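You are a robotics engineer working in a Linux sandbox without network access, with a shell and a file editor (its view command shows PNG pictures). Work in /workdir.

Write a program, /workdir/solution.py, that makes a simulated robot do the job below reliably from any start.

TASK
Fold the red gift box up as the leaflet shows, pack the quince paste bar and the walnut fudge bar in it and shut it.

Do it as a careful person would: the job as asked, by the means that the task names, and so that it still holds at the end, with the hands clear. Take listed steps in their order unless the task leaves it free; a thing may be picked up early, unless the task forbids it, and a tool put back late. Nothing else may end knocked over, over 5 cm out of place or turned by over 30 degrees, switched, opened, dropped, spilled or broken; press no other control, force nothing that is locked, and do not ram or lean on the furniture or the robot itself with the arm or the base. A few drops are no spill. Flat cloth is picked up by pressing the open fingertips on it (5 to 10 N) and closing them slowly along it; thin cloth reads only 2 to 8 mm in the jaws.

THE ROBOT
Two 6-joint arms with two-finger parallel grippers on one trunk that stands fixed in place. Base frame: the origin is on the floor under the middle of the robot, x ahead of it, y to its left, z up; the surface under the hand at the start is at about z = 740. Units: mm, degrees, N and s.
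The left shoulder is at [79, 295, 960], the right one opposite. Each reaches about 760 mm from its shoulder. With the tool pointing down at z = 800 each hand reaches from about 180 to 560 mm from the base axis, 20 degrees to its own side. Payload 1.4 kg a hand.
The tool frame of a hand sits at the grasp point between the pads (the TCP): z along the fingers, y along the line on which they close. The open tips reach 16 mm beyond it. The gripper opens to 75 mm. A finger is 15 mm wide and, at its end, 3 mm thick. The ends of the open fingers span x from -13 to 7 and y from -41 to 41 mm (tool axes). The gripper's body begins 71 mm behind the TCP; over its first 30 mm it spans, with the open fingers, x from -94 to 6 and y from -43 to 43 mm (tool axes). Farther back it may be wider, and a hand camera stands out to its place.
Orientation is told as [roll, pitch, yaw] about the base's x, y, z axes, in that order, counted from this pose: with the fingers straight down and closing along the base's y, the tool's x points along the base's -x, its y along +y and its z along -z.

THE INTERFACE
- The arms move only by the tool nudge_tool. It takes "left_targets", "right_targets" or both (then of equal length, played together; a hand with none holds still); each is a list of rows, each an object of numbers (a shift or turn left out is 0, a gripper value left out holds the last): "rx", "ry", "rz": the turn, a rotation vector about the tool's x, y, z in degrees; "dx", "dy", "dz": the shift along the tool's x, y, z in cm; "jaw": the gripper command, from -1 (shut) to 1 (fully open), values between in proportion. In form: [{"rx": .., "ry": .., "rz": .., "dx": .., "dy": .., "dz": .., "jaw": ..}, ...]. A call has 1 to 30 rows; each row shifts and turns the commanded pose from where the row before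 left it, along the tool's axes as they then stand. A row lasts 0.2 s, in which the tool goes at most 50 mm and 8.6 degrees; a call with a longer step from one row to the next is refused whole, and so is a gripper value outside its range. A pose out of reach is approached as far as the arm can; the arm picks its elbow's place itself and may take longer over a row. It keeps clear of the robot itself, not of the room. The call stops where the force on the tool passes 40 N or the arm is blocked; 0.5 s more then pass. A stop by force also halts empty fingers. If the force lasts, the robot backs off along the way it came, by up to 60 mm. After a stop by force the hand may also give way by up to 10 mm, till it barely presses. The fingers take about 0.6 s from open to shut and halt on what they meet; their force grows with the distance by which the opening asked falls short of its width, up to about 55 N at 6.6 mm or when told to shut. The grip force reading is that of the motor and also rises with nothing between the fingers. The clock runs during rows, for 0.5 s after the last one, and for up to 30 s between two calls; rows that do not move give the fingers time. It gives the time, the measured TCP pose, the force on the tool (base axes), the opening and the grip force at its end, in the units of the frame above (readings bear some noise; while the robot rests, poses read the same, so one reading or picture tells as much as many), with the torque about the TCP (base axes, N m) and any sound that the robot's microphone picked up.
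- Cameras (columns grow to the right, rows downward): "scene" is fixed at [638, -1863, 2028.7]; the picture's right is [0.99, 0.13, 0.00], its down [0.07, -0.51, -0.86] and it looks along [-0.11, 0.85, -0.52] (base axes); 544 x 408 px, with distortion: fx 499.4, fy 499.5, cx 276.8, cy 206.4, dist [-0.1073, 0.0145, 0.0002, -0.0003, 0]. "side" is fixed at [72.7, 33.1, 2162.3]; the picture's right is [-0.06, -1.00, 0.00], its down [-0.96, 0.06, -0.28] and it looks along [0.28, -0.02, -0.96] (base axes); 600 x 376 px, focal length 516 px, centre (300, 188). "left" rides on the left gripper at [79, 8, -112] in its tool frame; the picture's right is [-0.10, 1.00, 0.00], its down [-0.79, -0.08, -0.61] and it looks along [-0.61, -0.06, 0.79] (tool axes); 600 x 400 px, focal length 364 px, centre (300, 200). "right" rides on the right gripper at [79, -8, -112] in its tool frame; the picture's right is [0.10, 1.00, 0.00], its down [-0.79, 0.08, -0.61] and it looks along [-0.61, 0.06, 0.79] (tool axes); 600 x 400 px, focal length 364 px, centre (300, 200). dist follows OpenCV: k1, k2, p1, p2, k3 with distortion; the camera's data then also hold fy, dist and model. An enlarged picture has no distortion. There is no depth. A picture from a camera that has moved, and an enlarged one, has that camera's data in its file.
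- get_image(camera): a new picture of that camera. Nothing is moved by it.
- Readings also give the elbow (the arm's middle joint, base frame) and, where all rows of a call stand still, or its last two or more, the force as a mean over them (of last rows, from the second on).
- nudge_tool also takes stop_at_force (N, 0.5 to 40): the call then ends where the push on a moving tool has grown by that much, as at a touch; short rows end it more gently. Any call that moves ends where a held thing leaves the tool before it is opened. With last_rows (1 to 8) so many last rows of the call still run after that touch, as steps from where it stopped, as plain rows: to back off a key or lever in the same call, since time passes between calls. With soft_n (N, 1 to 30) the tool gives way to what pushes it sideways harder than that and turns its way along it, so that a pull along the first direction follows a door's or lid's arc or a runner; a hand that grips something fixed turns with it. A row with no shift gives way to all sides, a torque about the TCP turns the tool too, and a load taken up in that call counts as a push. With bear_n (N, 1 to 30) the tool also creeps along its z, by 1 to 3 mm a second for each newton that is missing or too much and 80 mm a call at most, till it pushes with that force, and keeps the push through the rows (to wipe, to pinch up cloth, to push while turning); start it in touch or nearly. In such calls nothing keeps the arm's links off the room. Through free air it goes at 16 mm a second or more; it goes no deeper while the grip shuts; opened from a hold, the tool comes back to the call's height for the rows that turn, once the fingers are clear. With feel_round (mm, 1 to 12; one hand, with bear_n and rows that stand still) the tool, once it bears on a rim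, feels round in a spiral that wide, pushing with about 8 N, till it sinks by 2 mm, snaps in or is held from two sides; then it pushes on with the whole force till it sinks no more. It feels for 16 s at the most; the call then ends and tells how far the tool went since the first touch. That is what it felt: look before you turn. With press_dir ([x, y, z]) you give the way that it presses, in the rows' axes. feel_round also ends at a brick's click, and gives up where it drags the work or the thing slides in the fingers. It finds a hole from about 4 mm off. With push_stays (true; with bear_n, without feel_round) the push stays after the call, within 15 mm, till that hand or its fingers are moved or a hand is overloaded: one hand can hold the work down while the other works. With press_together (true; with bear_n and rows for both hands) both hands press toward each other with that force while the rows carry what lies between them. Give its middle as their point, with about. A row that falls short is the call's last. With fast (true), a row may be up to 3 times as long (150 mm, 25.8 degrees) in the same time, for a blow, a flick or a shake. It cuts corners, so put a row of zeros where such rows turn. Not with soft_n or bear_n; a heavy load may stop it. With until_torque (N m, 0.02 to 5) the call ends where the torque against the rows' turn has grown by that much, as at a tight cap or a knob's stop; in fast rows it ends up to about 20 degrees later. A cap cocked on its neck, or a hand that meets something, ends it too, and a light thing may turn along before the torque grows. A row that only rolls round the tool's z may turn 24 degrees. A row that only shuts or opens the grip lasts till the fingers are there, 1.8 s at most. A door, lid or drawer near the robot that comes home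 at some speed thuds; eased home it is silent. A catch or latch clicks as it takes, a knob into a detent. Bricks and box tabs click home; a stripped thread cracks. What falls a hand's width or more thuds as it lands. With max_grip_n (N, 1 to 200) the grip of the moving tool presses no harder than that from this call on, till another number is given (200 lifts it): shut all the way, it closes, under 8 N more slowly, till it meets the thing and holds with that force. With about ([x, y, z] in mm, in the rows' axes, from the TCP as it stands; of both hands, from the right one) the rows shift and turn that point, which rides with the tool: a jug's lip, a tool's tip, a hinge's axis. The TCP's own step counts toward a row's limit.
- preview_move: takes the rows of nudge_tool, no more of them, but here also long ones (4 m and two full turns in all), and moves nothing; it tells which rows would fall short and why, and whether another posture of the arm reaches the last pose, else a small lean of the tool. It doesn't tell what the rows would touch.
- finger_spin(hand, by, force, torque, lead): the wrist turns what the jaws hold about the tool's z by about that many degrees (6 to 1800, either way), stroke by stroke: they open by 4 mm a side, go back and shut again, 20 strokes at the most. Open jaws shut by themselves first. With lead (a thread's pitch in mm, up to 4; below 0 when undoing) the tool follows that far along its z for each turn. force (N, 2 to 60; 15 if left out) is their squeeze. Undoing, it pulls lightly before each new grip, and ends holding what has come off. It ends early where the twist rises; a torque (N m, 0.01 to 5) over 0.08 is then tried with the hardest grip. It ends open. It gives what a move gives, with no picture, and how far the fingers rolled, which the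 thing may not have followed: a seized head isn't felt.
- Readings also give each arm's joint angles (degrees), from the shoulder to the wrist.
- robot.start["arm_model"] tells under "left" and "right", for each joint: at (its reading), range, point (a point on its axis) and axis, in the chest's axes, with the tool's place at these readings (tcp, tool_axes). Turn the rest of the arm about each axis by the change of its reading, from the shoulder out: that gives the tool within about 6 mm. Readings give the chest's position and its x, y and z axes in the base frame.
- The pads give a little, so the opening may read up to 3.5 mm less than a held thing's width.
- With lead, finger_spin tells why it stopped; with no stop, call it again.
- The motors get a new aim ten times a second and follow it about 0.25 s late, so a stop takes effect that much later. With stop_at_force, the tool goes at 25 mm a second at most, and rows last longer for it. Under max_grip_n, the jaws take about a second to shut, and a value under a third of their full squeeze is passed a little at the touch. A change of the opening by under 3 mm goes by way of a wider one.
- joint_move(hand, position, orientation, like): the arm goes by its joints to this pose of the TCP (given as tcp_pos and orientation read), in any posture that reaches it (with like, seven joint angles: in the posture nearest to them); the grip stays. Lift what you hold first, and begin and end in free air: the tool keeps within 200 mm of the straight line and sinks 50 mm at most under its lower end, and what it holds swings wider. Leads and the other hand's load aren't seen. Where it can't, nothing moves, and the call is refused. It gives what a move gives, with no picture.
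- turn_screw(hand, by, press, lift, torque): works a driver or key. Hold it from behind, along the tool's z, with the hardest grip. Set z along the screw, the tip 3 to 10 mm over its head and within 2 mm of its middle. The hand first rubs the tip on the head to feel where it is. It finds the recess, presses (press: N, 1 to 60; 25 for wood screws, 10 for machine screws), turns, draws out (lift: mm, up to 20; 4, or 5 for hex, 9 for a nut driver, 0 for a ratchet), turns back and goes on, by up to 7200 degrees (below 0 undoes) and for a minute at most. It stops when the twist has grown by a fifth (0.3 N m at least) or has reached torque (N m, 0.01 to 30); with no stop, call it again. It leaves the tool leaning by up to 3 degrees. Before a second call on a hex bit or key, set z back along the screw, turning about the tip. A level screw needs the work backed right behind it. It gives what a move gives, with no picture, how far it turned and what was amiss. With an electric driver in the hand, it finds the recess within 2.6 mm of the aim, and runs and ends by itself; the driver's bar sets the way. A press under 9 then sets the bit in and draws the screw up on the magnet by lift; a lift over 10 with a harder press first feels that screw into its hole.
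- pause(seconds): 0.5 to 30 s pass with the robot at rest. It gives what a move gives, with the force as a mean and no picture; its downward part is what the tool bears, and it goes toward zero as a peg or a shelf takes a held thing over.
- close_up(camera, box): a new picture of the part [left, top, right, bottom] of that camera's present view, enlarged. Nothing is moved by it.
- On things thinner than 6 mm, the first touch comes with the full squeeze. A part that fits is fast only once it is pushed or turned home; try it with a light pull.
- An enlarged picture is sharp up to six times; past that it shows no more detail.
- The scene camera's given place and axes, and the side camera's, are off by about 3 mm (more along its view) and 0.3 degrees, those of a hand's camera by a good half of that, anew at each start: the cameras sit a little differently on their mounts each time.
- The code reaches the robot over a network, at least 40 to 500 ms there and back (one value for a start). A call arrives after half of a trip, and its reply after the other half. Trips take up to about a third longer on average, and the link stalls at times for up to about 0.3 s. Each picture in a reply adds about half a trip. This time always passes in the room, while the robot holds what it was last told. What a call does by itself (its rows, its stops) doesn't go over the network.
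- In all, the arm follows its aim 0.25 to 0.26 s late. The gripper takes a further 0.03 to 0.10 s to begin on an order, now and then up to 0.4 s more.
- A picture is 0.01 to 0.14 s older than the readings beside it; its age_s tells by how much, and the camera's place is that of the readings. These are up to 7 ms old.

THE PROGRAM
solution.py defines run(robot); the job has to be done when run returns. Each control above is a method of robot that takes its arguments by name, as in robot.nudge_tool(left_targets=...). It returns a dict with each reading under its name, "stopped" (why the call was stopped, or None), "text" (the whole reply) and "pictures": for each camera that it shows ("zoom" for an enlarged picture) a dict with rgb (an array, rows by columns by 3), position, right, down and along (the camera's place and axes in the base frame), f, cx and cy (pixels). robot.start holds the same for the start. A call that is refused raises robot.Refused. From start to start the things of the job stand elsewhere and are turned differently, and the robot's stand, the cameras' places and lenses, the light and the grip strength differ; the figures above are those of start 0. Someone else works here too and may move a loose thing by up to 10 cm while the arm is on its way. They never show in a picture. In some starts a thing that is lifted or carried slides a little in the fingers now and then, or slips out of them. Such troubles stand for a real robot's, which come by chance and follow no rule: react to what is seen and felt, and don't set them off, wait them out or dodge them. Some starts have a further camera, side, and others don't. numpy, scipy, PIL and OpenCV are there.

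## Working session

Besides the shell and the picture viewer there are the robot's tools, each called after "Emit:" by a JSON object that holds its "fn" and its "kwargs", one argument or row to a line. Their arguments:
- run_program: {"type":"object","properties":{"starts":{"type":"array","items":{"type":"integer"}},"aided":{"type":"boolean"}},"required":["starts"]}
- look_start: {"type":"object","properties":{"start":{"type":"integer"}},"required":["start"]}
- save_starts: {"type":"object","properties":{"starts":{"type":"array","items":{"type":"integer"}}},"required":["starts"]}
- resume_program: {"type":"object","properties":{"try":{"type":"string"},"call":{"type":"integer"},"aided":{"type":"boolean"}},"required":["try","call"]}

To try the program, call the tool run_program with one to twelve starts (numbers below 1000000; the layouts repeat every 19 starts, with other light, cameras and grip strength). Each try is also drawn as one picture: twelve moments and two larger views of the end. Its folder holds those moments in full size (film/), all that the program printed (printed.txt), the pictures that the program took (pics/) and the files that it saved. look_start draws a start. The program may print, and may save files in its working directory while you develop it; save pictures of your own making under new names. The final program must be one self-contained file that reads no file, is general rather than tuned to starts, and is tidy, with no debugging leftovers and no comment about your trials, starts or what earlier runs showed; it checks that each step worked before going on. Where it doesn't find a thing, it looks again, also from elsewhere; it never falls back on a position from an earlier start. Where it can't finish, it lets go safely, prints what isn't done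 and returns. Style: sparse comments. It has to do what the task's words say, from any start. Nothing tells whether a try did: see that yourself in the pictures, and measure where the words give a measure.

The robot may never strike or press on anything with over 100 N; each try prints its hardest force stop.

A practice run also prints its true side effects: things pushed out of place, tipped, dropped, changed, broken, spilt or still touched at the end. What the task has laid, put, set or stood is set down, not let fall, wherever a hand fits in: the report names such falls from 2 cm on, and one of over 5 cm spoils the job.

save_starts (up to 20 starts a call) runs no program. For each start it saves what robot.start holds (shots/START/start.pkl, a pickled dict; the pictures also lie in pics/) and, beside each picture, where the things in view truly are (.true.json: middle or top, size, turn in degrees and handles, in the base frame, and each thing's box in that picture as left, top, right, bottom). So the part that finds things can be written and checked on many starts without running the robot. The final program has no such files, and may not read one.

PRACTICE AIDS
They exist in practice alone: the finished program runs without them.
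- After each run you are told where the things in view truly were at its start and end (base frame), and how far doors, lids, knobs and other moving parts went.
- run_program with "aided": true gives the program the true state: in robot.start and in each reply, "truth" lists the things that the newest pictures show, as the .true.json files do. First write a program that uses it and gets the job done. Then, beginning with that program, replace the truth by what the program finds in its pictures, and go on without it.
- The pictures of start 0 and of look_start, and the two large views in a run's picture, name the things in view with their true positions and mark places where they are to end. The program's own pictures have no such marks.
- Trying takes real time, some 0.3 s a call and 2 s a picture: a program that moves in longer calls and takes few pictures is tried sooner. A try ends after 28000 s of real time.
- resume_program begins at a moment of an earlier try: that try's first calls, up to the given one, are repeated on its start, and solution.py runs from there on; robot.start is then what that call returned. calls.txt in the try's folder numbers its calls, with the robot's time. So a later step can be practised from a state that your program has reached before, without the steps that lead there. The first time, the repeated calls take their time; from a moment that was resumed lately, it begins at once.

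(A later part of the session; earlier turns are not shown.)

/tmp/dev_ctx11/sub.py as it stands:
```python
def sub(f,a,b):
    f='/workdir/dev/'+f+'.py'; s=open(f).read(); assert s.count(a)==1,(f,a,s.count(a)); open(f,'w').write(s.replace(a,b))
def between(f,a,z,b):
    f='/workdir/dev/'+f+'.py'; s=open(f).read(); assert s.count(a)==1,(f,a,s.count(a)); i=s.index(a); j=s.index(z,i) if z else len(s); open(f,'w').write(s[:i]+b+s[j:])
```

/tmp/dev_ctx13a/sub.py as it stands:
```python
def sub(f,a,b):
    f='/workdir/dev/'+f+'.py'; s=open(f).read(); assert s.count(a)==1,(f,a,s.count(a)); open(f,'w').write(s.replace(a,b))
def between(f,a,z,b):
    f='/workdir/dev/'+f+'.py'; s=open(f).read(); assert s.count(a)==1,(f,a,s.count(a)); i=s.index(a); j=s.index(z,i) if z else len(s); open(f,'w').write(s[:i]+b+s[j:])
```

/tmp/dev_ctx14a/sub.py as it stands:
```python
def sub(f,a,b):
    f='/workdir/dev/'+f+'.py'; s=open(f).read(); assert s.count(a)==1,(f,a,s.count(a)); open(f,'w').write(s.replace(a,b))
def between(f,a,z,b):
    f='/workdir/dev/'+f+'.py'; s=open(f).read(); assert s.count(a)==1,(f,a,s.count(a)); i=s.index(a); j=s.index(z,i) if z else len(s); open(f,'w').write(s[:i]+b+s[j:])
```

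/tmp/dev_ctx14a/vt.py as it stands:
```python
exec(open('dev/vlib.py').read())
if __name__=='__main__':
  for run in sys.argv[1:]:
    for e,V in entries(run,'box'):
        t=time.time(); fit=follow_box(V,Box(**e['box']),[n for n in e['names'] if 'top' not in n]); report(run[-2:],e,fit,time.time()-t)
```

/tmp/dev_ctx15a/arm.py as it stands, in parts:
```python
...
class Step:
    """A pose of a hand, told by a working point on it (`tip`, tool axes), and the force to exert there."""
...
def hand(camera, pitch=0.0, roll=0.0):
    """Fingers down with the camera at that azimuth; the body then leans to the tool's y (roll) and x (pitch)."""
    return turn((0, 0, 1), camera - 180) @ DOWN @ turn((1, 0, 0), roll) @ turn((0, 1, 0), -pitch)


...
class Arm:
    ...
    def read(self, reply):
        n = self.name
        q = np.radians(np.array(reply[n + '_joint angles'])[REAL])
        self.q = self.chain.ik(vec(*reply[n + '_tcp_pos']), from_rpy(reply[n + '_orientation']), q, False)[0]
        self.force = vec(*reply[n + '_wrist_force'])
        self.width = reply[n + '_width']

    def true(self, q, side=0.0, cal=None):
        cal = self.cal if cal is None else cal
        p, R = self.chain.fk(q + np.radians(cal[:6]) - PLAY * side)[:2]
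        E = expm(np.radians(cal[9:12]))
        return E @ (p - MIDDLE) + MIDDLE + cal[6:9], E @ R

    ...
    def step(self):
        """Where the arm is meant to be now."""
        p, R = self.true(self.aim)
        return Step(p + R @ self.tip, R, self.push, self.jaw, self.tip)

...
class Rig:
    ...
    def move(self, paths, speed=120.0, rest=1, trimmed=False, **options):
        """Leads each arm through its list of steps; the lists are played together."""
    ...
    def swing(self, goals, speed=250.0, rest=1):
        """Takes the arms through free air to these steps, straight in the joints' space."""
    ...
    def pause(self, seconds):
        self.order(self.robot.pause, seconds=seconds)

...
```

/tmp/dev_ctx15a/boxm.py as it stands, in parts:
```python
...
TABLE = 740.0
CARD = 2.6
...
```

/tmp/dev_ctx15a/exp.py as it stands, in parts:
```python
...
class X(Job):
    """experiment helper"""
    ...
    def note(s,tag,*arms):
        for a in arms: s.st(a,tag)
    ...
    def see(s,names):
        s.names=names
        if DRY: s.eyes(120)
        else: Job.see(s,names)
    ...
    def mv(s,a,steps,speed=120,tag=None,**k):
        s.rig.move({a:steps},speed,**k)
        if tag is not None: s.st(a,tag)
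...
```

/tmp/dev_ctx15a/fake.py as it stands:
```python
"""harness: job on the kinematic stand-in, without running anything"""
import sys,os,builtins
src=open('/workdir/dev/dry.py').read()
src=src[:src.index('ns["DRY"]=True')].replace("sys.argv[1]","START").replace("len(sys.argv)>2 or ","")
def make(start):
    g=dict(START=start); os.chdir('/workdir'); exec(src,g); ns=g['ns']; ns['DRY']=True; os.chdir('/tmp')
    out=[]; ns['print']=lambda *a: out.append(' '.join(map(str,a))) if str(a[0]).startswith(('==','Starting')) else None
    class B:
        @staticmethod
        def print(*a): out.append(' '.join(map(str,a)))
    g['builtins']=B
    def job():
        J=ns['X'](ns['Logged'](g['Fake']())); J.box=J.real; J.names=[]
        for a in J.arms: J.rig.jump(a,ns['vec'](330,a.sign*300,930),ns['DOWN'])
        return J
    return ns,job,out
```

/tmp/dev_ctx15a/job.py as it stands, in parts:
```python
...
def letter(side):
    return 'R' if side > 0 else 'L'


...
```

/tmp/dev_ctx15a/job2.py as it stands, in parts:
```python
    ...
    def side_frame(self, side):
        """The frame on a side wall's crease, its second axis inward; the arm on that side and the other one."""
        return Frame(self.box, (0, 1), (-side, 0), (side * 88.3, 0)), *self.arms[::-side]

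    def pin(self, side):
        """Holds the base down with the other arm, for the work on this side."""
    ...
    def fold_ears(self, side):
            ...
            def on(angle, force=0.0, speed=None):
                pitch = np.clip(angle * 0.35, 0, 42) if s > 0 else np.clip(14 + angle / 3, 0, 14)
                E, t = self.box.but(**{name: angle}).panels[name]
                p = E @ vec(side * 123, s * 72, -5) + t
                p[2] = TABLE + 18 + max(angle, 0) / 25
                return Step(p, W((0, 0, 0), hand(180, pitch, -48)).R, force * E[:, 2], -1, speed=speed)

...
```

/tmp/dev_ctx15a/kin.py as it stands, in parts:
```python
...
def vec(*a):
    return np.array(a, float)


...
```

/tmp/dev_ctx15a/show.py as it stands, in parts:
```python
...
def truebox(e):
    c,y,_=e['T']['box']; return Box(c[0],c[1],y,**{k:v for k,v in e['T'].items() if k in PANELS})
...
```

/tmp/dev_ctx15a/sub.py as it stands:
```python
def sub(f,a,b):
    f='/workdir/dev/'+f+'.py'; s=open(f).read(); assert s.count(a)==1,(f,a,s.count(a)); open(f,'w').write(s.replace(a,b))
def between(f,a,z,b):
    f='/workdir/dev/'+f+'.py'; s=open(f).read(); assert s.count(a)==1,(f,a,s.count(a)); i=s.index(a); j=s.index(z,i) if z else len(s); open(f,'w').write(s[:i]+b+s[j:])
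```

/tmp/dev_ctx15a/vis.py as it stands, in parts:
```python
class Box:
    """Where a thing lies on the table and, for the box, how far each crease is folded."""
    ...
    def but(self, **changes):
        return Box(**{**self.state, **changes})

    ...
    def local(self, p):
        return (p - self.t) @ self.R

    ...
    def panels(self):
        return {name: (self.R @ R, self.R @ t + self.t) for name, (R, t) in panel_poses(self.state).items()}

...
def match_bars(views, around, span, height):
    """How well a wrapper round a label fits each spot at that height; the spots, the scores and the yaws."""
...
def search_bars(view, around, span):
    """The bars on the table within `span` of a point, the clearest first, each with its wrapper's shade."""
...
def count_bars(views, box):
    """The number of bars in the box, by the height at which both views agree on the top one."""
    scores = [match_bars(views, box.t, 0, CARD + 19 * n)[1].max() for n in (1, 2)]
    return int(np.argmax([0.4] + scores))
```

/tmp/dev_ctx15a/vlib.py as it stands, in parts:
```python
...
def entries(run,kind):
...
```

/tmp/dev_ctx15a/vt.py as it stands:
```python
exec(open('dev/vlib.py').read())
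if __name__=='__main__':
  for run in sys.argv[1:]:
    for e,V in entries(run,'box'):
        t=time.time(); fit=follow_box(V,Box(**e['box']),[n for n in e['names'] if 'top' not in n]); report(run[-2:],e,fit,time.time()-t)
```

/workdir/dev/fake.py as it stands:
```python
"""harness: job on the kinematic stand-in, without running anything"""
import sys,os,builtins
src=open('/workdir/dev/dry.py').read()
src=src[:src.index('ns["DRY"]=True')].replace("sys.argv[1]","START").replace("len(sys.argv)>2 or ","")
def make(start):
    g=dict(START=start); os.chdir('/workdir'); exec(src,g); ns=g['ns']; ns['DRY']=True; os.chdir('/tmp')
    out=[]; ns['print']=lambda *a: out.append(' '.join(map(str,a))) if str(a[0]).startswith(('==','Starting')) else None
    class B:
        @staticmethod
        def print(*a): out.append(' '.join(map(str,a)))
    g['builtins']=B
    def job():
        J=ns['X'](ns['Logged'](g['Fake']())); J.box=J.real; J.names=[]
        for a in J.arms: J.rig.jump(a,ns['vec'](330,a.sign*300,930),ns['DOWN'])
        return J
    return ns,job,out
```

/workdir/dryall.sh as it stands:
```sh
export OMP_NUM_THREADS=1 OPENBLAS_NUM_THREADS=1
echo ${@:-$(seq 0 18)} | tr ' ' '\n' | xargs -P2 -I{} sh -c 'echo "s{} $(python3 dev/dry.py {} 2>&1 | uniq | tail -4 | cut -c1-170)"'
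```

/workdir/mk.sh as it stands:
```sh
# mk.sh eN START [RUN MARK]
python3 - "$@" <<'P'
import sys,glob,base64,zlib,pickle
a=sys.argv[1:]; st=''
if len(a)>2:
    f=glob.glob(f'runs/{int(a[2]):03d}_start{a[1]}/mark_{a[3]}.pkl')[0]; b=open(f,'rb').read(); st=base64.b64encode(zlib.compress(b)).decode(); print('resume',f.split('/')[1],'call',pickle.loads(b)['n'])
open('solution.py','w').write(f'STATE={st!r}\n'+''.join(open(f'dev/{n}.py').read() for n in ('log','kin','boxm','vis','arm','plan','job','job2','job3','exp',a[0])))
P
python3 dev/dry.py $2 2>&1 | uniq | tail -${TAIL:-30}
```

```bash
cd /workdir; python3 - <<'P'
import sys; sys.path.insert(0,'/workdir/dev')
from sub import *
between('job2',"                pitch = np.clip(angle * 0.35, 0, 42)","            self.rig.pause(5)\n            self.note(name, arm)",
'''                pitch = np.clip(16 + angle / 4.5, 16, 42) if s > 0 else np.clip(14 + angle / 3, 0, 14)
                E, t = self.box.but(**{name: angle}).panels[name]
                p = E @ vec(side * (121.5 - 1.5 * s), s * 72, -5) + t
                p[2] = TABLE + 18 + np.clip(angle, 0, 100) / (20 - 7 * s)
                return Step(p, W((0, 0, 0), hand(180, pitch, -48)).R, force * E[:, 2], -1, speed=speed)

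            def back(step, by):
                return step.but(W.R @ vec(0, -0.75, 0.65) * by)
            first = on(min(self.box[name], 0)).but(W.R @ vec(s * (25 if s > 0 else 38), 0, 0))
            self.rig.swing({arm: back(first, 90)})
            self.rig.move({arm: [first]}, 80)
            self.rig.move({arm: [on(0, 1.5), on(25, 2.5), on(50, 3.5), on(75, 3.5), on(100, 3.5), on(125, 3.5), on(146 + 6 * s, 3.3 + 0.6 * s)]}, 55)
''')
P
cat > dev/e38.py <<'P'
OFFS=[(0,0,0),(0,0,0)]
def go(robot):
    s=X(robot); mv=s.rig.move
    for side,off in zip((1,-1),OFFS):
        s.pin(side); W,arm,_=s.side_frame(side); d=W.R@vec(off[1],-off[0],off[2])
        def shim(paths,*a,**k): return mv({A:[t.but(d) for t in P] if A is arm else P for A,P in paths.items()},*a,**k)
        s.rig.move=shim; s.fold_ears(side); s.rig.move=mv; s.see(['front','back','fear'+letter(side),'bear'+letter(side)])
P
HIT=1 sh mk.sh e38 22 85 fold_right_ears_in
cat > dev/t61.py <<'P'
import sys; sys.path.insert(0,'/workdir/dev')
from fake import *
import numpy as np
ns,job,out=make(0); J=job(); ns['JOB']=J
J.box=ns['Box'](430,0,-90,back=72,front=86,lid=-4,bearR=-12,bearL=-12,fearR=-13,fearL=-13); J.second_place=J.box
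J.pin(1); R=J.R; cmd=R.command
def spy(q): print(np.degrees(q).round(), J.box.local(R.true(q)[0]+R.true(q)[1]@R.tip).round()); return cmd(q)
R.command=spy
J.fold_ears(1); print(out)
P
sh mk.sh e38 0 >/dev/null 2>&1; python3 dev/t61.py | head -120
```

```text
resume 085_start22 call 137
call 143 shim:1922/fold_ears touch r/bearR/fing@6
call 154 unhold:1155/unpin touch l/front/fing@2 l/fearL/body@2
call 163 shim:1922/fold_ears touch l/bearL/fing@6
sim time 93.40000000000046
[  5.  12. 117.  21.  58.  21.] [159.  -1. 161.]
[  3.  21. 109.  22.  55.  19.] [163.  28. 147.]
[  1.  30. 101.  24.  51.  17.] [168.  54. 127.]
[-1. 39. 93. 25. 47. 15.] [176.  78. 104.]
[-3. 48. 86. 26. 43. 13.] [185.  97.  76.]
[-3. 48. 86. 26. 43. 13.] [185.  97.  76.]
[-2. 49. 87. 23. 44. 15.] [174.  97.  67.]
[-0. 50. 88. 19. 44. 17.] [163.  97.  57.]
[ 1. 51. 89. 16. 45. 18.] [152.  97.  47.]
[ 3. 52. 89. 13. 45. 20.] [140.  97.  37.]
[ 4. 53. 90. 11. 46. 22.] [129.  97.  28.]
[ 5. 55. 90.  8. 47. 24.] [118.  97.  18.]
[ 5. 55. 90.  8. 47. 24.] [118.  97.  18.]
[ 5. 53. 93.  6. 47. 24.] [119.  87.  18.]
[ 5. 51. 97.  4. 47. 24.] [119.  76.  18.]
[  5.  50. 101.   2.  47.  24.] [120.  66.  18.]
[  6.  47. 107.  -6.  48.  27.] [120.  58.  19.]
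[  6.  45. 113. -13.  50.  29.] [119.  51.  20.]
[  7.  43. 118. -20.  52.  32.] [116.  44.  21.]
[  8.  41. 123. -27.  54.  35.] [112.  38.  22.]
[ 10.  40. 127. -33.  57.  38.] [106.  33.  23.]
[ 11.  40. 131. -40.  60.  40.] [100.  29.  24.]
[ 13.  40. 133. -45.  63.  43.] [93. 27. 25.]
[ 16.  40. 135. -51.  67.  45.] [85. 26. 26.]
[ 17.  41. 136. -54.  69.  47.] [77. 27. 26.]
[ 19.  42. 136. -56.  72.  48.] [70. 29. 26.]
[ 20.  42. 134. -55.  73.  49.] [63. 34. 26.]
[ 21.  43. 133. -54.  74.  49.] [57. 39. 26.]
[ 21.  43. 133. -54.  74.  49.] [57. 39. 26.]
[ 18.  41. 137. -56.  71.  48.] [76. 27. 26.]
[ 17.  41. 136. -53.  68.  46.] [81. 27. 25.]
[ 15.  40. 135. -49.  66.  45.] [87. 27. 25.]
[ 13.  40. 133. -46.  63.  43.] [92. 26. 25.]
[ 12.  40. 131. -41.  60.  41.] [98. 29. 24.]
[ 10.  40. 129. -36.  58.  39.] [104.  31.  23.]
[  7.  37. 129. -31.  55.  36.] [122.  32.  38.]
[  4.  33. 128. -26.  53.  33.] [140.  32.  52.]
[  1.  31. 127. -19.  51.  30.] [158.  33.  67.]
[ -2.  28. 126. -13.  49.  27.] [175.  34.  81.]
[ -2.  28. 126. -13.  49.  27.] [175.  34.  81.]
[ -3.  26. 128.  -5.  47.  21.] [181.  -1.  75.]
[ -4.  24. 131.   2.  45.  15.] [184. -37.  72.]
[ -5.  21. 133.  10.  44.   8.] [187. -72.  72.]
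[ -6.  19. 135.  17.  42.   2.] [ 188. -108.   77.]
[ -6.  19. 135.  17.  42.   2.] [ 188. -108.   77.]
[ -3.  20. 137.  12.  42.   6.] [ 177. -108.   67.]
[ -1.  22. 138.   6.  43.   9.] [ 166. -108.   57.]
[  1.  24. 139.   1.  43.  12.] [ 154. -108.   47.]
[  4.  26. 140.  -4.  44.  16.] [ 143. -108.   38.]
[  6.  29. 141. -10.  45.  19.] [ 132. -108.   28.]
[  8.  31. 141. -15.  46.  22.] [ 121. -108.   18.]
[  8.  31. 141. -15.  46.  22.] [ 121. -108.   18.]
[  8.  32. 140. -15.  46.  22.] [121. -99.  18.]
[  8.  32. 138. -15.  46.  23.] [122. -89.  18.]
[  7.  33. 137. -15.  46.  23.] [122. -80.  18.]
[  7.  34. 136. -15.  46.  24.] [123. -71.  18.]
[  7.  34. 134. -15.  47.  24.] [123. -62.  18.]
[  7.  35. 132. -14.  47.  24.] [123. -53.  18.]
[  7.  36. 130. -13.  47.  24.] [122. -45.  19.]
[  7.  37. 128. -12.  47.  24.] [118. -38.  19.]
[  8.  38. 126. -11.  47.  25.] [114. -30.  20.]
[  9.  38. 125. -11.  47.  26.] [108. -25.  20.]
[ 10.  39. 123. -11.  48.  27.] [101. -20.  21.]
[ 11.  39. 123. -12.  49.  29.] [ 93. -19.  21.]
[ 12.  39. 122. -12.  49.  30.] [ 84. -17.  22.]
[ 14.  39. 122. -14.  50.  32.] [ 76. -19.  22.]
[ 15.  39. 123. -15.  51.  33.] [ 68. -21.  22.]
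[ 16.  39. 124. -17.  51.  35.] [ 60. -26.  22.]
[ 16.  39. 124. -17.  51.  35.] [ 60. -26.  22.]
[ 14.  40. 122. -14.  50.  32.] [ 75. -18.  22.]
[ 13.  39. 122. -13.  50.  31.] [ 81. -18.  22.]
[ 12.  39. 122. -12.  49.  30.] [ 87. -18.  21.]
[ 11.  39. 122. -12.  49.  29.] [ 93. -18.  21.]
[ 10.  39. 123. -11.  48.  28.] [ 99. -20.  21.]
[  9.  39. 124. -11.  48.  27.] [105. -22.  21.]
[  6.  35. 124.  -6.  46.  23.] [123. -23.  35.]
[  3.  32. 124.   0.  45.  19.] [141. -24.  50.]
[  0.  30. 123.   7.  44.  15.] [159. -25.  64.]
[ -3.  28. 121.  13.  43.  11.] [177. -26.  79.]
[ -3.  28. 121.  13.  43.  11.] [177. -26.  79.]
[]
```

```bash
cd /workdir; sh mk.sh e38 22 85 fold_right_ears_in
```

```text
resume 085_start22 call 137
sim time 93.40000000000046
```

Emit:
{"fn": "resume_program", "kwargs": {
  "try": "085_start22",
  "call": 137,
  "aided": true
}}

```text
start 22: the program ran to its end; ended at 407 s after 38 calls; force stops 0; side effects: gift box is still touched; picture: runs/087_start22/film.png
truly, at the start (base frame, mm): red gift box middle [427.0, -131.0, 741.0], turned -100.0 degrees; quince paste bar middle [458.0, 297.0, 749.0], turned 46.0 degrees; red gift box inside top [431.0, -131.0, 743.0], turned -100.0 degrees; walnut fudge bar middle [523.0, -435.0, 749.0], turned -40.0 degrees; red gift box right inner wall middle [393.0, -320.0, 741.0], turned to 0.0 degrees (shut 90.0, open 0.0); red gift box right wall top middle [399.0, -285.0, 741.0], turned to 0.0 degrees (shut 90.0, open 0.0); red gift box right front ear middle [324.0, -223.0, 741.0], turned to -0.0 degrees (shut 90.0, open 0.0); red gift box right outer wall middle [405.0, -250.0, 741.0], turned to -0.0 degrees (shut 90.0, open 0.0); red gift box left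 inner wall middle [461.0, 58.0, 741.0], turned to 0.0 degrees (shut 90.0, open 0.0)
truly, at the end (base frame, mm): red gift box middle [423.0, -14.0, 741.0], turned -91.0 degrees; quince paste bar middle [395.0, 388.0, 749.0], turned 15.0 degrees; red gift box inside top [427.0, -14.0, 743.0], turned -91.0 degrees; walnut fudge bar middle [523.0, -435.0, 749.0], turned -40.0 degrees; red gift box right front ear middle [382.0, -99.0, 778.0], turned to 87.9 degrees (shut 90.0, open 0.0); red gift box front wall middle [360.0, -13.0, 773.0], turned to 75.0 degrees (shut 90.0, open 0.0); red gift box right back ear middle [464.0, -101.0, 779.0], turned to 88.2 degrees (shut 90.0, open 0.0); red gift box right outer wall middle [420.0, -135.0, 742.0], turned to 0.2 degrees (shut 90.0, open 0.0); red gift box back wall middle [489.0, -16.0, 772.0], turned to 68.3 degrees (shut 90.0, open 0.0); red gift box right wall top middle [419.0, -171.0, 742.0], turned to -0.2 degrees (shut 90.0, open 0.0); red gift box left front ear middle [386.0, 70.0, 778.0], turned to 92.3 degrees (shut 90.0, open 0.0); red gift box left back ear middle [468.0, 72.0, 779.0], turned to 85.0 degrees (shut 90.0, open 0.0); red gift box lid middle [524.0, -17.0, 849.0], turned to -4.7 degrees (shut 90.0, open 0.0); red gift box right inner wall middle [418.0, -206.0, 742.0], turned to -0.1 degrees (shut 90.0, open 0.0); red gift box right lid wing middle [521.0, -118.0, 849.0], turned to 0.1 degrees (shut 90.0, open 0.0); red gift box left outer wall middle [425.0, 107.0, 742.0], turned to 0.2 degrees (shut 90.0, open 0.0)
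truly, parts that move: red gift box right inner wall turns from 90 (shut) to 0 (open) degrees: 0 at the start, -0.1 to 0 on the way, -0.1 at the end; red gift box right wall top turns from 90 (shut) to 0 (open) degrees: 0 at the start, -0.2 to 0 on the way, -0.2 at the end; red gift box right front ear turns from 90 (shut) to 0 (open) degrees: -0 at the start, -11.2 to 150.4 on the way, 87.9 at the end; red gift box right outer wall turns from 90 (shut) to 0 (open) degrees: -0 at the start, -0 to 0.2 on the way, 0.2 at the end; red gift box left inner wall turns from 90 (shut) to 0 (open) degrees: 0 at the start, 0 to 0.3 on the way, 0.2 at the end; red gift box right lid wing turns from 90 (shut) to 0 (open) degrees: 0.2 at the start, 0.1 to 0.2 on the way, 0.1 at the end; red gift box left lid wing turns from 90 (shut) to 0 (open) degrees: 0.1 at the start, 0.1 to 0.1 on the way, 0.1 at the end; red gift box left front ear turns from 90 (shut) to 0 (open) degrees: -11.2 at the start, -11.2 to 157.6 on the way, 92.3 at the end
glance 141 3 gain 3907 of 140543
pin l 142 tip (-40 -12 -3) err (-3 5 3) F (-2 -5 25) w0.0 | fearR=-11 fearL=-11 bearL=-15 front=86 back=73 lid=-5 box 421,-15,741 -91 0
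bearR r 146 tip (48 54 28) err (0 -8 -2) F (2 -3 1) w0.1 | fearR=-11 fearL=-11 bearL=-14 bearR=151 front=86 back=68 lid=-5 box 421,-15,741 -91 0
bearR off r 147 tip (165 44 81) err (0 0 0) F (-1 0 -3) w0.1 | fearR=-11 fearL=-11 bearL=-14 bearR=88 front=86 back=69 box 421,-16,741 -91 0
fearR r 151 tip (48 -26 20) err (3 7 2) F (1 3 -2) w0.1 | fearR=150 fearL=-11 bearL=-14 bearR=88 front=77 back=69 lid=-5 box 421,-16,741 -91 0
fearR off r 152 tip (168 -16 79) err (0 0 0) F (-1 0 -2) w0.1 | fearR=88 fearL=-11 bearL=-14 bearR=88 front=77 back=69 lid=-5 box 422,-16,741 -91 0
see 154 sh 0.98/186 at 429 -6 -90 d 7 10 1.1 front=77(-0) back=69(-0) fearR=87(-1) bearR=88(-1)
see 158 sh 0.95/609 at 428 -8 -90 d 7 7 1.4 front=77 back=69
glance 162 3 gain 547 of 129487
pin r 163 tip (28 -5 0) err (0 -1 -1) F (3 -6 26) w0.0 | fearR=88 fearL=-11 bearR=88 front=77 back=69 lid=-5 box 421,-15,741 -91 0
bearL l 167 tip (-69 53 27) err (4 -8 -1) F (-2 -2 2) w0.0 | fearR=88 fearL=-11 bearL=146 bearR=88 front=77 back=58 lid=-5 box 422,-15,741 -91 0
bearL off l 168 tip (-183 35 80) err (0 1 1) F (1 0 -2) w0.0 | fearR=88 fearL=-11 bearL=85 bearR=88 front=77 back=68 box 422,-15,741 -91 0
fearL l 172 tip (-62 -34 21) err (-4 8 0) F (-1 2 0) w0.0 | fearR=88 fearL=158 bearL=85 bearR=88 front=75 back=68 lid=-5 box 422,-15,741 -91 0
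fearL off l 173 tip (-182 -29 79) err (0 1 -1) F (1 -1 -1) w0.0 | fearR=88 fearL=92 bearL=85 bearR=88 front=75 back=68 lid=-5 box 422,-14,741 -91 0
see 175 sh 0.95/184 at 429 -8 -89 d 6 6 1.6 front=75(+0) back=68(-0) fearL=92(-1) bearL=85(-0)
real time 156.5 calls 175
```

```bash
cd /workdir; sed -i 's/^OFFS=.*/OFFS=[(7,-6,0),(0,0,-7)]/' dev/e38.py; sh mk.sh e38 22 85 fold_right_ears_in
```

```text
resume 085_start22 call 137
sim time 93.20000000000046
```

Emit:
{"fn": "resume_program", "kwargs": {
  "try": "085_start22",
  "call": 137,
  "aided": true
}}

```text
start 22: the program ran to its end; ended at 406 s after 38 calls; force stops 0; side effects: gift box is still touched; picture: runs/088_start22/film.png
truly, at the start (base frame, mm): red gift box middle [427.0, -131.0, 741.0], turned -100.0 degrees; quince paste bar middle [458.0, 297.0, 749.0], turned 46.0 degrees; red gift box inside top [431.0, -131.0, 743.0], turned -100.0 degrees; walnut fudge bar middle [523.0, -435.0, 749.0], turned -40.0 degrees; red gift box right inner wall middle [393.0, -320.0, 741.0], turned to 0.0 degrees (shut 90.0, open 0.0); red gift box right wall top middle [399.0, -285.0, 741.0], turned to 0.0 degrees (shut 90.0, open 0.0); red gift box right front ear middle [324.0, -223.0, 741.0], turned to -0.0 degrees (shut 90.0, open 0.0); red gift box right outer wall middle [405.0, -250.0, 741.0], turned to -0.0 degrees (shut 90.0, open 0.0); red gift box left inner wall middle [461.0, 58.0, 741.0], turned to 0.0 degrees (shut 90.0, open 0.0)
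truly, at the end (base frame, mm): red gift box middle [423.0, -14.0, 741.0], turned -91.0 degrees; quince paste bar middle [395.0, 388.0, 749.0], turned 15.0 degrees; red gift box inside top [427.0, -14.0, 743.0], turned -91.0 degrees; walnut fudge bar middle [523.0, -435.0, 749.0], turned -40.0 degrees; red gift box right front ear middle [383.0, -99.0, 777.0], turned to 87.5 degrees (shut 90.0, open 0.0); red gift box front wall middle [362.0, -13.0, 773.0], turned to 77.7 degrees (shut 90.0, open 0.0); red gift box right back ear middle [465.0, -105.0, 779.0], turned to 78.6 degrees (shut 90.0, open 0.0); red gift box right outer wall middle [420.0, -135.0, 742.0], turned to 0.2 degrees (shut 90.0, open 0.0); red gift box back wall middle [490.0, -16.0, 772.0], turned to 66.7 degrees (shut 90.0, open 0.0); red gift box right wall top middle [419.0, -171.0, 742.0], turned to -0.2 degrees (shut 90.0, open 0.0); red gift box left front ear middle [387.0, 68.0, 777.0], turned to 97.3 degrees (shut 90.0, open 0.0); red gift box left back ear middle [469.0, 71.0, 779.0], turned to 87.3 degrees (shut 90.0, open 0.0); red gift box lid middle [527.0, -17.0, 848.0], turned to -4.8 degrees (shut 90.0, open 0.0); red gift box right inner wall middle [418.0, -206.0, 742.0], turned to -0.1 degrees (shut 90.0, open 0.0); red gift box right lid wing middle [525.0, -118.0, 848.0], turned to 0.1 degrees (shut 90.0, open 0.0); red gift box left outer wall middle [426.0, 107.0, 742.0], turned to 0.0 degrees (shut 90.0, open 0.0)
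truly, parts that move: red gift box right inner wall turns from 90 (shut) to 0 (open) degrees: 0 at the start, -0.1 to 0 on the way, -0.1 at the end; red gift box right wall top turns from 90 (shut) to 0 (open) degrees: 0 at the start, -0.2 to 0 on the way, -0.2 at the end; red gift box right front ear turns from 90 (shut) to 0 (open) degrees: -0 at the start, -11.2 to 149.7 on the way, 87.5 at the end; red gift box right outer wall turns from 90 (shut) to 0 (open) degrees: -0 at the start, -0 to 0.2 on the way, 0.2 at the end; red gift box left inner wall turns from 90 (shut) to 0 (open) degrees: 0 at the start, 0 to 0.3 on the way, 0.2 at the end; red gift box right lid wing turns from 90 (shut) to 0 (open) degrees: 0.2 at the start, 0.1 to 0.2 on the way, 0.1 at the end; red gift box left lid wing turns from 90 (shut) to 0 (open) degrees: 0.1 at the start, 0.1 to 0.1 on the way, 0.1 at the end; red gift box left front ear turns from 90 (shut) to 0 (open) degrees: -11.2 at the start, -11.2 to 165.6 on the way, 97.3 at the end
glance 141 3 gain 3759 of 143417
pin l 142 tip (-40 -12 -3) err (-3 5 3) F (-3 -4 25) w0.0 | fearR=-11 fearL=-11 bearL=-15 front=86 back=73 lid=-5 box 421,-15,741 -91 0
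bearR r 146 tip (55 51 30) err (0 -10 -5) F (2 -2 2) w0.1 | fearR=-11 fearL=-11 bearL=-14 bearR=135 front=86 back=68 lid=-5 box 421,-15,741 -91 0
bearR off r 147 tip (173 39 81) err (-1 0 0) F (-1 -1 -2) w0.1 | fearR=-11 fearL=-11 bearL=-14 bearR=79 front=86 back=71 box 421,-16,741 -91 0
fearR r 151 tip (54 -30 20) err (4 5 1) F (1 3 -2) w0.1 | fearR=150 fearL=-11 bearL=-14 bearR=79 front=74 back=71 lid=-5 box 421,-16,741 -91 0
fearR off r 152 tip (175 -22 78) err (0 1 0) F (-1 -1 -2) w0.1 | fearR=88 fearL=-11 bearL=-14 bearR=79 front=74 back=71 lid=-5 box 421,-16,741 -91 0
see 154 sh 0.97/186 at 428 -6 -90 d 6 10 1.1 front=74(-0) back=71(-0) fearR=86(-1) bearR=78(-1)
see 158 sh 0.94/591 at 427 -8 -90 d 6 7 1.4 front=74 back=71
glance 162 3 gain 563 of 127949
pin r 163 tip (28 -7 0) err (0 1 -1) F (4 -6 27) w0.1 | fearR=88 fearL=-11 bearR=79 front=74 back=71 lid=-5 box 421,-15,741 -91 0
bearL l 167 tip (-67 49 19) err (3 -6 -1) F (-1 -3 3) w0.0 | fearR=88 fearL=-11 bearL=149 bearR=79 front=74 back=58 lid=-5 box 422,-15,741 -91 0
bearL off l 168 tip (-184 34 73) err (1 1 1) F (0 0 -3) w0.0 | fearR=88 fearL=-11 bearL=87 bearR=79 front=74 back=67 box 422,-15,741 -91 0
fearL l 172 tip (-62 -36 13) err (-3 9 2) F (-1 2 0) w0.0 | fearR=88 fearL=166 bearL=87 bearR=79 front=78 back=67 lid=-5 box 422,-14,741 -91 0
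fearL off l 173 tip (-182 -31 73) err (0 1 -1) F (1 0 -2) w0.0 | fearR=88 fearL=97 bearL=87 bearR=79 front=78 back=67 lid=-5 box 423,-14,741 -91 0
see 175 sh 0.92/182 at 430 -9 -89 d 7 5 1.7 front=78(-0) back=67(-0) fearL=96(-1) bearL=87(-0)
real time 147.0 calls 175
```

```bash
cd /workdir; sed -i 's/^OFFS=.*/OFFS=[(-4,7,-5),(6,6,6)]/' dev/e38.py; sh mk.sh e38 22 85 fold_right_ears_in
```

```text
resume 085_start22 call 137
sim time 93.40000000000046
```

Emit:
{"fn": "resume_program", "kwargs": {
  "try": "085_start22",
  "call": 137,
  "aided": true
}}

```text
start 22: the program ran to its end; ended at 409 s after 38 calls; force stops 0; side effects: gift box is still touched; picture: runs/089_start22/film.png
truly, at the start (base frame, mm): red gift box middle [427.0, -131.0, 741.0], turned -100.0 degrees; quince paste bar middle [458.0, 297.0, 749.0], turned 46.0 degrees; red gift box inside top [431.0, -131.0, 743.0], turned -100.0 degrees; walnut fudge bar middle [523.0, -435.0, 749.0], turned -40.0 degrees; red gift box right inner wall middle [393.0, -320.0, 741.0], turned to 0.0 degrees (shut 90.0, open 0.0); red gift box right wall top middle [399.0, -285.0, 741.0], turned to 0.0 degrees (shut 90.0, open 0.0); red gift box right front ear middle [324.0, -223.0, 741.0], turned to -0.0 degrees (shut 90.0, open 0.0); red gift box right outer wall middle [405.0, -250.0, 741.0], turned to -0.0 degrees (shut 90.0, open 0.0); red gift box left inner wall middle [461.0, 58.0, 741.0], turned to 0.0 degrees (shut 90.0, open 0.0)
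truly, at the end (base frame, mm): red gift box middle [422.0, -14.0, 741.0], turned -91.0 degrees; quince paste bar middle [395.0, 388.0, 749.0], turned 15.0 degrees; red gift box inside top [426.0, -14.0, 743.0], turned -91.0 degrees; walnut fudge bar middle [523.0, -435.0, 749.0], turned -40.0 degrees; red gift box right front ear middle [382.0, -99.0, 778.0], turned to 87.5 degrees (shut 90.0, open 0.0); red gift box front wall middle [360.0, -13.0, 773.0], turned to 75.0 degrees (shut 90.0, open 0.0); red gift box right back ear middle [465.0, -95.0, 779.0], turned to 101.3 degrees (shut 90.0, open 0.0); red gift box right outer wall middle [420.0, -135.0, 742.0], turned to 0.2 degrees (shut 90.0, open 0.0); red gift box back wall middle [489.0, -16.0, 772.0], turned to 67.9 degrees (shut 90.0, open 0.0); red gift box right wall top middle [419.0, -171.0, 742.0], turned to -0.2 degrees (shut 90.0, open 0.0); red gift box left front ear middle [385.0, 74.0, 778.0], turned to 83.5 degrees (shut 90.0, open 0.0); red gift box left back ear middle [468.0, 73.0, 779.0], turned to 83.0 degrees (shut 90.0, open 0.0); red gift box lid middle [525.0, -16.0, 848.0], turned to -4.8 degrees (shut 90.0, open 0.0); red gift box right inner wall middle [418.0, -206.0, 742.0], turned to -0.1 degrees (shut 90.0, open 0.0); red gift box right lid wing middle [522.0, -117.0, 849.0], turned to 0.1 degrees (shut 90.0, open 0.0); red gift box left outer wall middle [425.0, 107.0, 742.0], turned to 0.2 degrees (shut 90.0, open 0.0)
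truly, parts that move: red gift box right inner wall turns from 90 (shut) to 0 (open) degrees: 0 at the start, -0.1 to 0 on the way, -0.1 at the end; red gift box right wall top turns from 90 (shut) to 0 (open) degrees: 0 at the start, -0.2 to 0 on the way, -0.2 at the end; red gift box right front ear turns from 90 (shut) to 0 (open) degrees: -0 at the start, -11.2 to 149.6 on the way, 87.5 at the end; red gift box right outer wall turns from 90 (shut) to 0 (open) degrees: -0 at the start, -0 to 0.2 on the way, 0.2 at the end; red gift box left inner wall turns from 90 (shut) to 0 (open) degrees: 0 at the start, 0 to 0.3 on the way, 0.2 at the end; red gift box right lid wing turns from 90 (shut) to 0 (open) degrees: 0.2 at the start, 0.1 to 0.2 on the way, 0.1 at the end; red gift box left lid wing turns from 90 (shut) to 0 (open) degrees: 0.1 at the start, 0.1 to 0.1 on the way, 0.1 at the end; red gift box left front ear turns from 90 (shut) to 0 (open) degrees: -11.2 at the start, -11.2 to 143.1 on the way, 83.5 at the end
glance 141 3 gain 3734 of 142186
pin l 142 tip (-40 -12 -3) err (-3 5 3) F (-1 -5 25) w0.0 | fearR=-11 fearL=-11 bearL=-15 front=86 back=73 lid=-5 box 421,-15,741 -91 0
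bearR r 146 tip (48 61 20) err (-5 -8 1) F (2 -4 3) w0.1 | fearR=-11 fearL=-11 bearL=-14 bearR=172 front=86 back=68 lid=-5 box 421,-15,741 -91 0
bearR off r 147 tip (162 50 75) err (0 0 1) F (0 0 -1) w0.1 | fearR=-11 fearL=-11 bearL=-14 bearR=101 front=86 back=68 box 421,-15,741 -91 0
fearR r 151 tip (43 -21 15) err (4 8 2) F (2 3 -2) w0.1 | fearR=150 fearL=-11 bearL=-14 bearR=101 front=80 back=68 lid=-5 box 422,-16,741 -91 0
fearR off r 152 tip (164 -10 73) err (0 0 0) F (0 0 -2) w0.1 | fearR=88 fearL=-11 bearL=-14 bearR=101 front=80 back=68 lid=-5 box 422,-16,741 -91 0
see 154 sh 0.97/186 at 429 -6 -90 d 7 10 1.2 front=80(-0) back=68(-0) fearR=87(-1) bearR=101(-1)
see 158 sh 0.76/618 at 428 -9 -89 d 7 6 1.8 front=79 back=69
glance 162 8 gain 596 of 131598
pin r 163 tip (28 -5 0) err (0 0 -1) F (4 -7 26) w0.1 | fearR=88 fearL=-11 bearR=101 front=80 back=68 lid=-5 box 421,-15,741 -91 0
bearL l 167 tip (-75 59 33) err (4 -9 -2) F (-2 -2 3) w0.0 | fearR=88 fearL=-11 bearL=142 bearR=101 front=80 back=58 lid=-5 box 421,-15,741 -91 0
bearL off l 168 tip (-189 40 86) err (0 1 1) F (1 0 -2) w0.0 | fearR=88 fearL=-11 bearL=83 bearR=101 front=80 back=68 box 422,-15,741 -91 0
fearL l 172 tip (-66 -27 26) err (-4 9 1) F (-1 2 -1) w0.0 | fearR=88 fearL=143 bearL=83 bearR=101 front=75 back=68 lid=-5 box 422,-14,741 -91 0
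fearL off l 173 tip (-187 -22 86) err (-1 0 -1) F (1 2 -3) w0.0 | fearR=88 fearL=84 bearL=83 bearR=101 front=75 back=68 lid=-5 box 422,-14,741 -91 0
see 175 sh 0.94/186 at 429 -9 -89 d 7 5 1.8 front=75(+0) back=68(-0) fearL=83(-0) bearL=82(-1)
real time 149.3 calls 175
```

```bash
cd /workdir; cat dev/vlib.py; cat dev/t58.py; ls dev | tr '\n' ' '; ls runs/*/seen.pkl | tr '\n' ' '; grep -l count_bars dev/t*.py
```

```text
"""vision test on recorded views: vt.py RUN.. """
exec(open('dev/show.py').read().split("if __name__")[0])
def entries(run,kind):
    f=glob.glob(f'runs/{run}*/seen.pkl')[0]; st=pickle.load(open(f.replace('seen','log'),'rb'))[0][2]
    if 'arm_model' not in st: st=pickle.load(open('shots/%s/start.pkl'%f.split('start')[1].split('/')[0],'rb'))
    arms={h:Arm(h,st) for h in ('left','right')}
    for e in pickle.load(open(f,'rb')):
        if e['kind']!=kind: continue
        for h,a in arms.items(): a.cal=e['cal'][h]; a.width,a.q=e['hands'][h][2:]
        V=[mkview(d) for d in e['views']]
        for v,d in zip(V,e['views']): v.cover(arms['left'].solids()+arms['right'].solids()); v.arm=arms[v.name]; v.q=d['q']; v.side=d['side']
        yield e,V
def report(run,e,fit,t):
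    b,T=fit.box,truebox(e)
    print(run,e['n'],'%.1fs'%t,'sh %.2f/%d'%(fit.share,fit.close),'d %.0f %.0f %.1f'%(b['x']-T['x'],b['y']-T['y'],wrapped(b['yaw']-T['yaw'])),
      ' '.join(f"{n}={b[n]:.0f}"+(f"({b[n]-T[n]:+.0f})" if n in e['fresh'] else '')+('!!' if n in e['fresh'] and abs(b[n]-T[n])>5 else '') for n in e['names']))
exec(open('dev/vlib.py').read())
D=pickle.load(open('/tmp/bars.pkl','rb')); ims=[]; S=[]
for run,n,name,d,st in D:
    v=mkview(d); v.hidden=d['hidden']; b=Box(**st)
    grid,scores,yaws=match_bars([v],b.t,110,19); _,top,_,(i,j)=cv2.minMaxLoc(scores)
    bar,ov=fit_bar(v,Box(*grid[j,i,:2],yaws[j,i]))
    if top<.7 or ov<.9: print(run[:3],run[9:],n,name[0],'h%.0f'%(v.p[2]-740),'%.2f %.2f'%(top,ov))
    if (run[9:],n) in (('23',36),('24',39),('20',36),('23',238),('30',39),('34',42),('56',244),('28',65),('20',43)):
        im=v.rgb.copy(); X=v.project(BAR@bar.R.T+bar.t); cv2.polylines(im,[np.int32(cv2.convexHull(np.float32(X))*8-4)],True,(0,255,0),1,cv2.LINE_AA,3); ims.append(im[:260,100:500])
sheet(ims,3,'/tmp/v.png')
arm.py arm_old.py arm_v2.py boxm.py cal4.pkl dry.py e1.py e10.py e11.py e12.py e13.py e14.py e15.py e15a.py e16.py e17.py e18.py e19.py e2.py e20.py e21.py e22.py e23.py e24.py e25.py e26.py e27.py e28.py e29.py e3.py e30.py e31.py e32.py e33.py e34.py e35.py e36.py e37.py e38.py e4.py e5.py e6.py e7.py e8.py e9.py exp.py fake.py geo.py job.py job2.py job3.py job_old1.py kin.py lib.py log.py plan.py rect.npy rect.py s10.pkl s8.pkl sheet.py show.py sub.py t1.py t10.py t11.py t12.py t13.py t14.py t15.py t16.py t17.py t18.py t19.py t2.py t20.py t21.py t22.py t23.py t23b.py t23c.py t24.py t25.py t26.py t27.py t28.py t29.py t3.py t30.py t31.py t4.py t40.py t41.py t42.py t43.py t44.py t45.py t46.py t47.py t48.py t49.py t5.py t50.py t51.py t52.py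 t53.py t54.py t55.py t56.py t57.py t58.py t59.py t6.py t60.py t61.py t7.py t8.py t9.py v1 vis.py vis_old.py vlib.py vs.py vt.py runs/075_start0/seen.pkl runs/075_start14/seen.pkl runs/076_start0/seen.pkl runs/077_start0/seen.pkl runs/078_start0/seen.pkl runs/079_start0/seen.pkl runs/080_start14/seen.pkl runs/080_start21/seen.pkl runs/080_start25/seen.pkl runs/080_start26/seen.pkl runs/080_start27/seen.pkl runs/080_start37/seen.pkl runs/081_start25/seen.pkl runs/082_start25/seen.pkl runs/082_start26/seen.pkl runs/083_start14/seen.pkl runs/083_start21/seen.pkl runs/083_start25/seen.pkl runs/083_start26/seen.pkl runs/083_start27/seen.pkl runs/083_start37/seen.pkl runs/084_start20/seen.pkl runs/084_start37/seen.pkl runs/085_start22/seen.pkl runs/085_start23/seen.pkl runs/085_start24/seen.pkl runs/085_start28/seen.pkl runs/085_start30/seen.pkl runs/085_start32/seen.pkl runs/085_start34/seen.pkl runs/085_start56/seen.pkl runs/086_start22/seen.pkl runs/087_start22/seen.pkl runs/088_start22/seen.pkl runs/089_start22/seen.pkl dev/t49.py
```

```bash
cd /workdir; cat dev/t49.py; head -20 dev/show.py; cat dev/lib.py
```

```text
exec(open('dev/vlib.py').read())
np.set_printoptions(precision=2)
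for run in sys.argv[1:]:
    for e,V in entries(run,'box'):
        if len(V)==2 and e['box'].get('outerL',0)>80 and e['box'].get('outerR',0)>80:
            T=truebox(e); n=sum(np.abs(T.local(vec(*e['T'][k][0]))[:2]).max()<50 for k in e['T'] if 'bar' in k)
            print(run,e['n'],n,end=' '); print('   ',count_bars(V,T))
"""show.py RUN kind [indices]: contact sheet of recorded views with the true model drawn in"""
import sys,glob,pickle,numpy as np,cv2
exec(open('dev/lib.py').read())
def load(run):
    return pickle.load(open(glob.glob(f'runs/{run}*/seen.pkl')[0],'rb'))
def mkview(d):
    v=View(dict(rgb=d['rgb'],f=d['f'],cx=d['c'][0],cy=d['c'][1],position=d['p'],right=d['R'][:,0],down=d['R'][:,1],along=d['R'][:,2])); v.name=d['arm']; return v
def truebox(e):
    c,y,_=e['T']['box']; return Box(c[0],c[1],y,**{k:v for k,v in e['T'].items() if k in PANELS})
def wire(im,v,box,shift=None,col=(0,255,255),k=1):
    for name,(R,t) in box.panels.items():
        P=np.array([(u,w,CARD/2) for u,w in PANELS[name][3]])@R.T+t
        cv2.polylines(im,[np.int32((v.project(P,shift)*k-.5)*8)],True,col,1,cv2.LINE_AA,3)
def sheet(ims,cols=3,out='pics/s.png'):
    h,w=ims[0].shape[:2]; ims=ims+[np.zeros_like(ims[0])]*(-len(ims)%cols)
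    cv2.imwrite(out,np.vstack([np.hstack(ims[i:i+cols]) for i in range(0,len(ims),cols)])[...,::-1])
if __name__=='__main__':
    S=[e for e in load(sys.argv[1]) if e['kind'] in sys.argv[2].split(',')]
    if len(sys.argv)>3: S=[S[int(i)] for i in sys.argv[3].split(',')]
    ims=[]
import sys,pickle,json,glob,time
sys.path.insert(0,'/workdir/dev'); import sheet
for _f in ('kin','boxm','vis','arm','plan','geo'): exec(compile(open(f'/workdir/dev/{_f}.py').read(),_f,'exec'))
np.set_printoptions(precision=1,suppress=True,linewidth=170)
def shot(s):
    st=pickle.load(open(f'/workdir/shots/{s}/start.pkl','rb'))
    return st,{t['name']:t for f in glob.glob(f'/workdir/shots/{s}/pics/*.true.json') for t in json.load(open(f))['things']}
def overlay(view,box,shift=None):
    im=view.rgb.copy()
    for n,(R,t) in box.panels.items():
        x=view.project(np.array([(u,v,CARD/2) for u,v in PANELS[n][3]])@R.T+t,shift)
        cv2.polylines(im,[np.int32(np.clip(x-.5,-2e4,2e4)*8)],True,(0,255,0),1,cv2.LINE_AA,3)
    return im
def dbg(a,q,m): return ' q %s'%np.degrees(q).round()
def lean_note(a,step,lean): print('== lean',a.name,lean,step.at.round())
```

```bash
cd /workdir; cat > dev/t62.py <<'P'
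exec(open('dev/vlib.py').read())
np.set_printoptions(precision=2)
for run in sys.argv[1:]:
    out=[]
    for e,V in entries(run,'box'):
        if len(V)==2 and e['box'].get('outerL',0)>80 and e['box'].get('outerR',0)>80 and e['box'].get('wingL',0)<20:
            T=truebox(e); n=sum(np.abs(T.local(vec(*e['T'][k][0]))[:2]).max()<50 for k in e['T'] if 'bar' in k)
            B=Box(**e['box']); sc=[match_bars(V,B.t,0,CARD+19*k)[1].max() for k in (1,2)]
            out.append('%d:%d[%.2f %.2f]%s'%(e['n'],n,*sc,'' if count_bars(V,B)==n else '!!'))
    print(run,*out)
P
python3 dev/t62.py $(ls -d runs/0{75,80,82,83,84,85}*/seen.pkl | cut -d/ -f2)
```

```text
075_start0
075_start14
080_start14
080_start21
080_start25
080_start26
080_start27
080_start37
082_start25
082_start26
083_start14 203:0[0.11 0.11] 218:0[0.12 0.12] 236:1[0.62 0.37] 252:2[0.50 0.73]
083_start21 207:0[0.11 0.11] 228:1[0.57 0.33] 246:1[0.11 0.11]!! 261:1[0.19 0.22]!! 276:1[0.23 0.19]!! 291:1[0.24 0.20]!! 306:1[0.22 0.19]!!
083_start25 194:0[0.11 0.11] 221:0[0.30 0.28] 240:0[0.14 0.16] 257:0[0.17 0.11] 271:0[0.11 0.12]
083_start26 214:0[0.11 0.11] 230:1[0.60 0.40] 246:2[0.42 0.85]
083_start27 197:0[0.12 0.12] 212:1[0.84 0.40] 227:1[0.80 0.41] 243:2[0.43 0.80]
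083_start37
084_start20 280:0[0.11 0.11] 298:1[0.84 0.45] 316:2[0.42 0.85]
084_start37
085_start22
085_start23 218:0[0.11 0.11] 236:1[0.83 0.38] 285:1[0.85 0.39] 334:1[0.85 0.38] 383:1[0.84 0.37] 432:1[0.83 0.38] 481:1[0.84 0.39] 530:1[0.84 0.38] 579:1[0.85 0.37] 628:1[0.86 0.39] 677:1[0.85 0.38] 726:1[0.88 0.39]
085_start24 235:0[0.12 0.12] 253:1[0.87 0.38] 271:2[0.45 0.86]
085_start28
085_start30
085_start32 245:0[0.11 0.11] 262:1[0.88 0.42] 280:2[0.45 0.88]
085_start34 254:0[0.11 0.11] 272:1[0.87 0.35] 290:2[0.44 0.86]
085_start56 239:0[0.11 0.11] 262:1[0.83 0.33] 280:2[0.44 0.89]
```

```bash
cd /workdir; cat > dev/t63.py <<'P'
exec(open('dev/vlib.py').read())
for run in sys.argv[1:]:
    good=0; bad=[]; k=0
    for kind in 'box','bar','glance':
      for e,V in entries(run,kind):
        k+=1
        if k%3: continue
        T=[vec(*e['T'][n][0]) for n in e['T'] if 'bar' in n]
        for v in V:
            for b in search_bars(v,v.p,400):
                d=min(np.linalg.norm((b.t-t)[:2]) for t in T)
                if d<30: good+=1
                else: bad.append((kind,e['n'],b.t[:2].round().tolist(),round(d)))
    print(run,good,bad,flush=True)
P
export OMP_NUM_THREADS=1; ls -d runs/08[345]*/seen.pkl | cut -d/ -f2 | timeout 500 xargs -P2 -n2 python3 dev/t63.py
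```

```text
083_start25 2 []
083_start14 7 []
083_start26 4 []
083_start21 2 []
083_start27 3 [('box', 273, [455.0, -38.0], 34), ('box', 273, [455.0, 27.0], 31)]
083_start37 0 []
085_start22 1 []
084_start20 7 []
084_start37 3 []
085_start24 4 [('box', 271, [443.0, -40.0], 42), ('box', 312, [453.0, -39.0], 41)]
085_start28 4 []
085_start23 63 []
085_start34 3 [('box', 290, [449.0, -37.0], 37), ('box', 290, [446.0, 20.0], 31), ('box', 331, [464.0, -36.0], 37)]
085_start30 55 []
085_start56 5 [('box', 295, [439.0, 37.0], 45)]
085_start32 5 [('box', 280, [449.0, -34.0], 32)]
```

```bash
cd /workdir; sh mk.sh e30 0; timeout 570 sh dryall.sh
```

```text
== lean left 2 [ 295.  330. 1005.]
== lean right 2 [ 295. -330. 1005.]
== lean left 2 [ 295.  170. 1005.]
== lean right 2 [ 295. -170. 1005.]
sim time 661.2000000000065
s0 == lean right 2 [ 295. -330. 1005.]
== lean left 2 [ 295.  170. 1005.]
== lean right 2 [ 295. -170. 1005.]
sim time 661.2000000000065
s1 == lean right 2 [ 295. -330. 1005.]
== lean left 2 [ 295.  170. 1005.]
== lean right 2 [ 295. -170. 1005.]
sim time 692.3000000000121
s2 == lean right 2 [ 295. -330. 1005.]
== lean left 2 [ 295.  170. 1005.]
== lean right 2 [ 295. -170. 1005.]
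sim time 653.1000000000048
s3 == lean right 2 [ 295. -330. 1005.]
== lean left 2 [ 295.  170. 1005.]
== lean right 2 [ 295. -170. 1005.]
sim time 658.7000000000061
s4 == lean right 2 [ 295. -330. 1005.]
== lean left 2 [ 295.  170. 1005.]
== lean right 2 [ 295. -170. 1005.]
sim time 654.7000000000053
s5 == lean right 2 [ 295. -330. 1005.]
== lean left 2 [ 295.  170. 1005.]
== lean right 2 [ 295. -170. 1005.]
sim time 656.7000000000055
s7 == lean left 2 [ 295.  170. 1005.]
== lean right 2 [ 295. -170. 1005.]
== lean right 2 [339. 101. 940.]
sim time 655.3000000000053
s6 == lean right 2 [ 295. -330. 1005.]
== lean left 2 [ 295.  170. 1005.]
== lean right 2 [ 295. -170. 1005.]
sim time 667.8000000000076
s8 == lean right 2 [ 295. -330. 1005.]
== lean left 2 [ 295.  170. 1005.]
== lean right 2 [ 295. -170. 1005.]
sim time 638.0000000000024
s9 == lean right 2 [ 295. -330. 1005.]
== lean left 2 [ 295.  170. 1005.]
== lean right 2 [ 295. -170. 1005.]
sim time 660.7000000000064
s10 == lean right 2 [ 295. -330. 1005.]
== lean left 2 [ 295.  170. 1005.]
== lean right 2 [ 295. -170. 1005.]
sim time 656.5000000000056
s11 == lean right 2 [ 295. -330. 1005.]
== lean left 2 [ 295.  170. 1005.]
== lean right 2 [ 295. -170. 1005.]
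sim time 683.1000000000103
s12 == lean right 2 [ 295. -330. 1005.]
== lean left 2 [ 295.  170. 1005.]
== lean right 2 [ 295. -170. 1005.]
sim time 697.1000000000129
s13 == lean right 2 [ 295. -330. 1005.]
== lean left 2 [ 295.  170. 1005.]
== lean right 2 [ 295. -170. 1005.]
sim time 661.2000000000065
s14 == lean right 2 [ 295. -330. 1005.]
== lean left 2 [ 295.  170. 1005.]
== lean right 2 [ 295. -170. 1005.]
sim time 688.0000000000113
s15 == lean right 2 [ 295. -330. 1005.]
== lean left 2 [ 295.  170. 1005.]
== lean right 2 [ 295. -170. 1005.]
sim time 656.9000000000057
s16 == lean right 2 [ 295. -330. 1005.]
== lean left 2 [ 295.  170. 1005.]
== lean right 2 [ 295. -170. 1005.]
sim time 683.5000000000103
s17 == lean right 2 [ 295. -330. 1005.]
== lean left 2 [ 295.  170. 1005.]
== lean right 2 [ 295. -170. 1005.]
sim time 678.5000000000094
s18 == lean right 2 [ 295. -330. 1005.]
== lean left 2 [ 295.  170. 1005.]
== lean right 2 [ 295. -170. 1005.]
sim time 659.1000000000062
```

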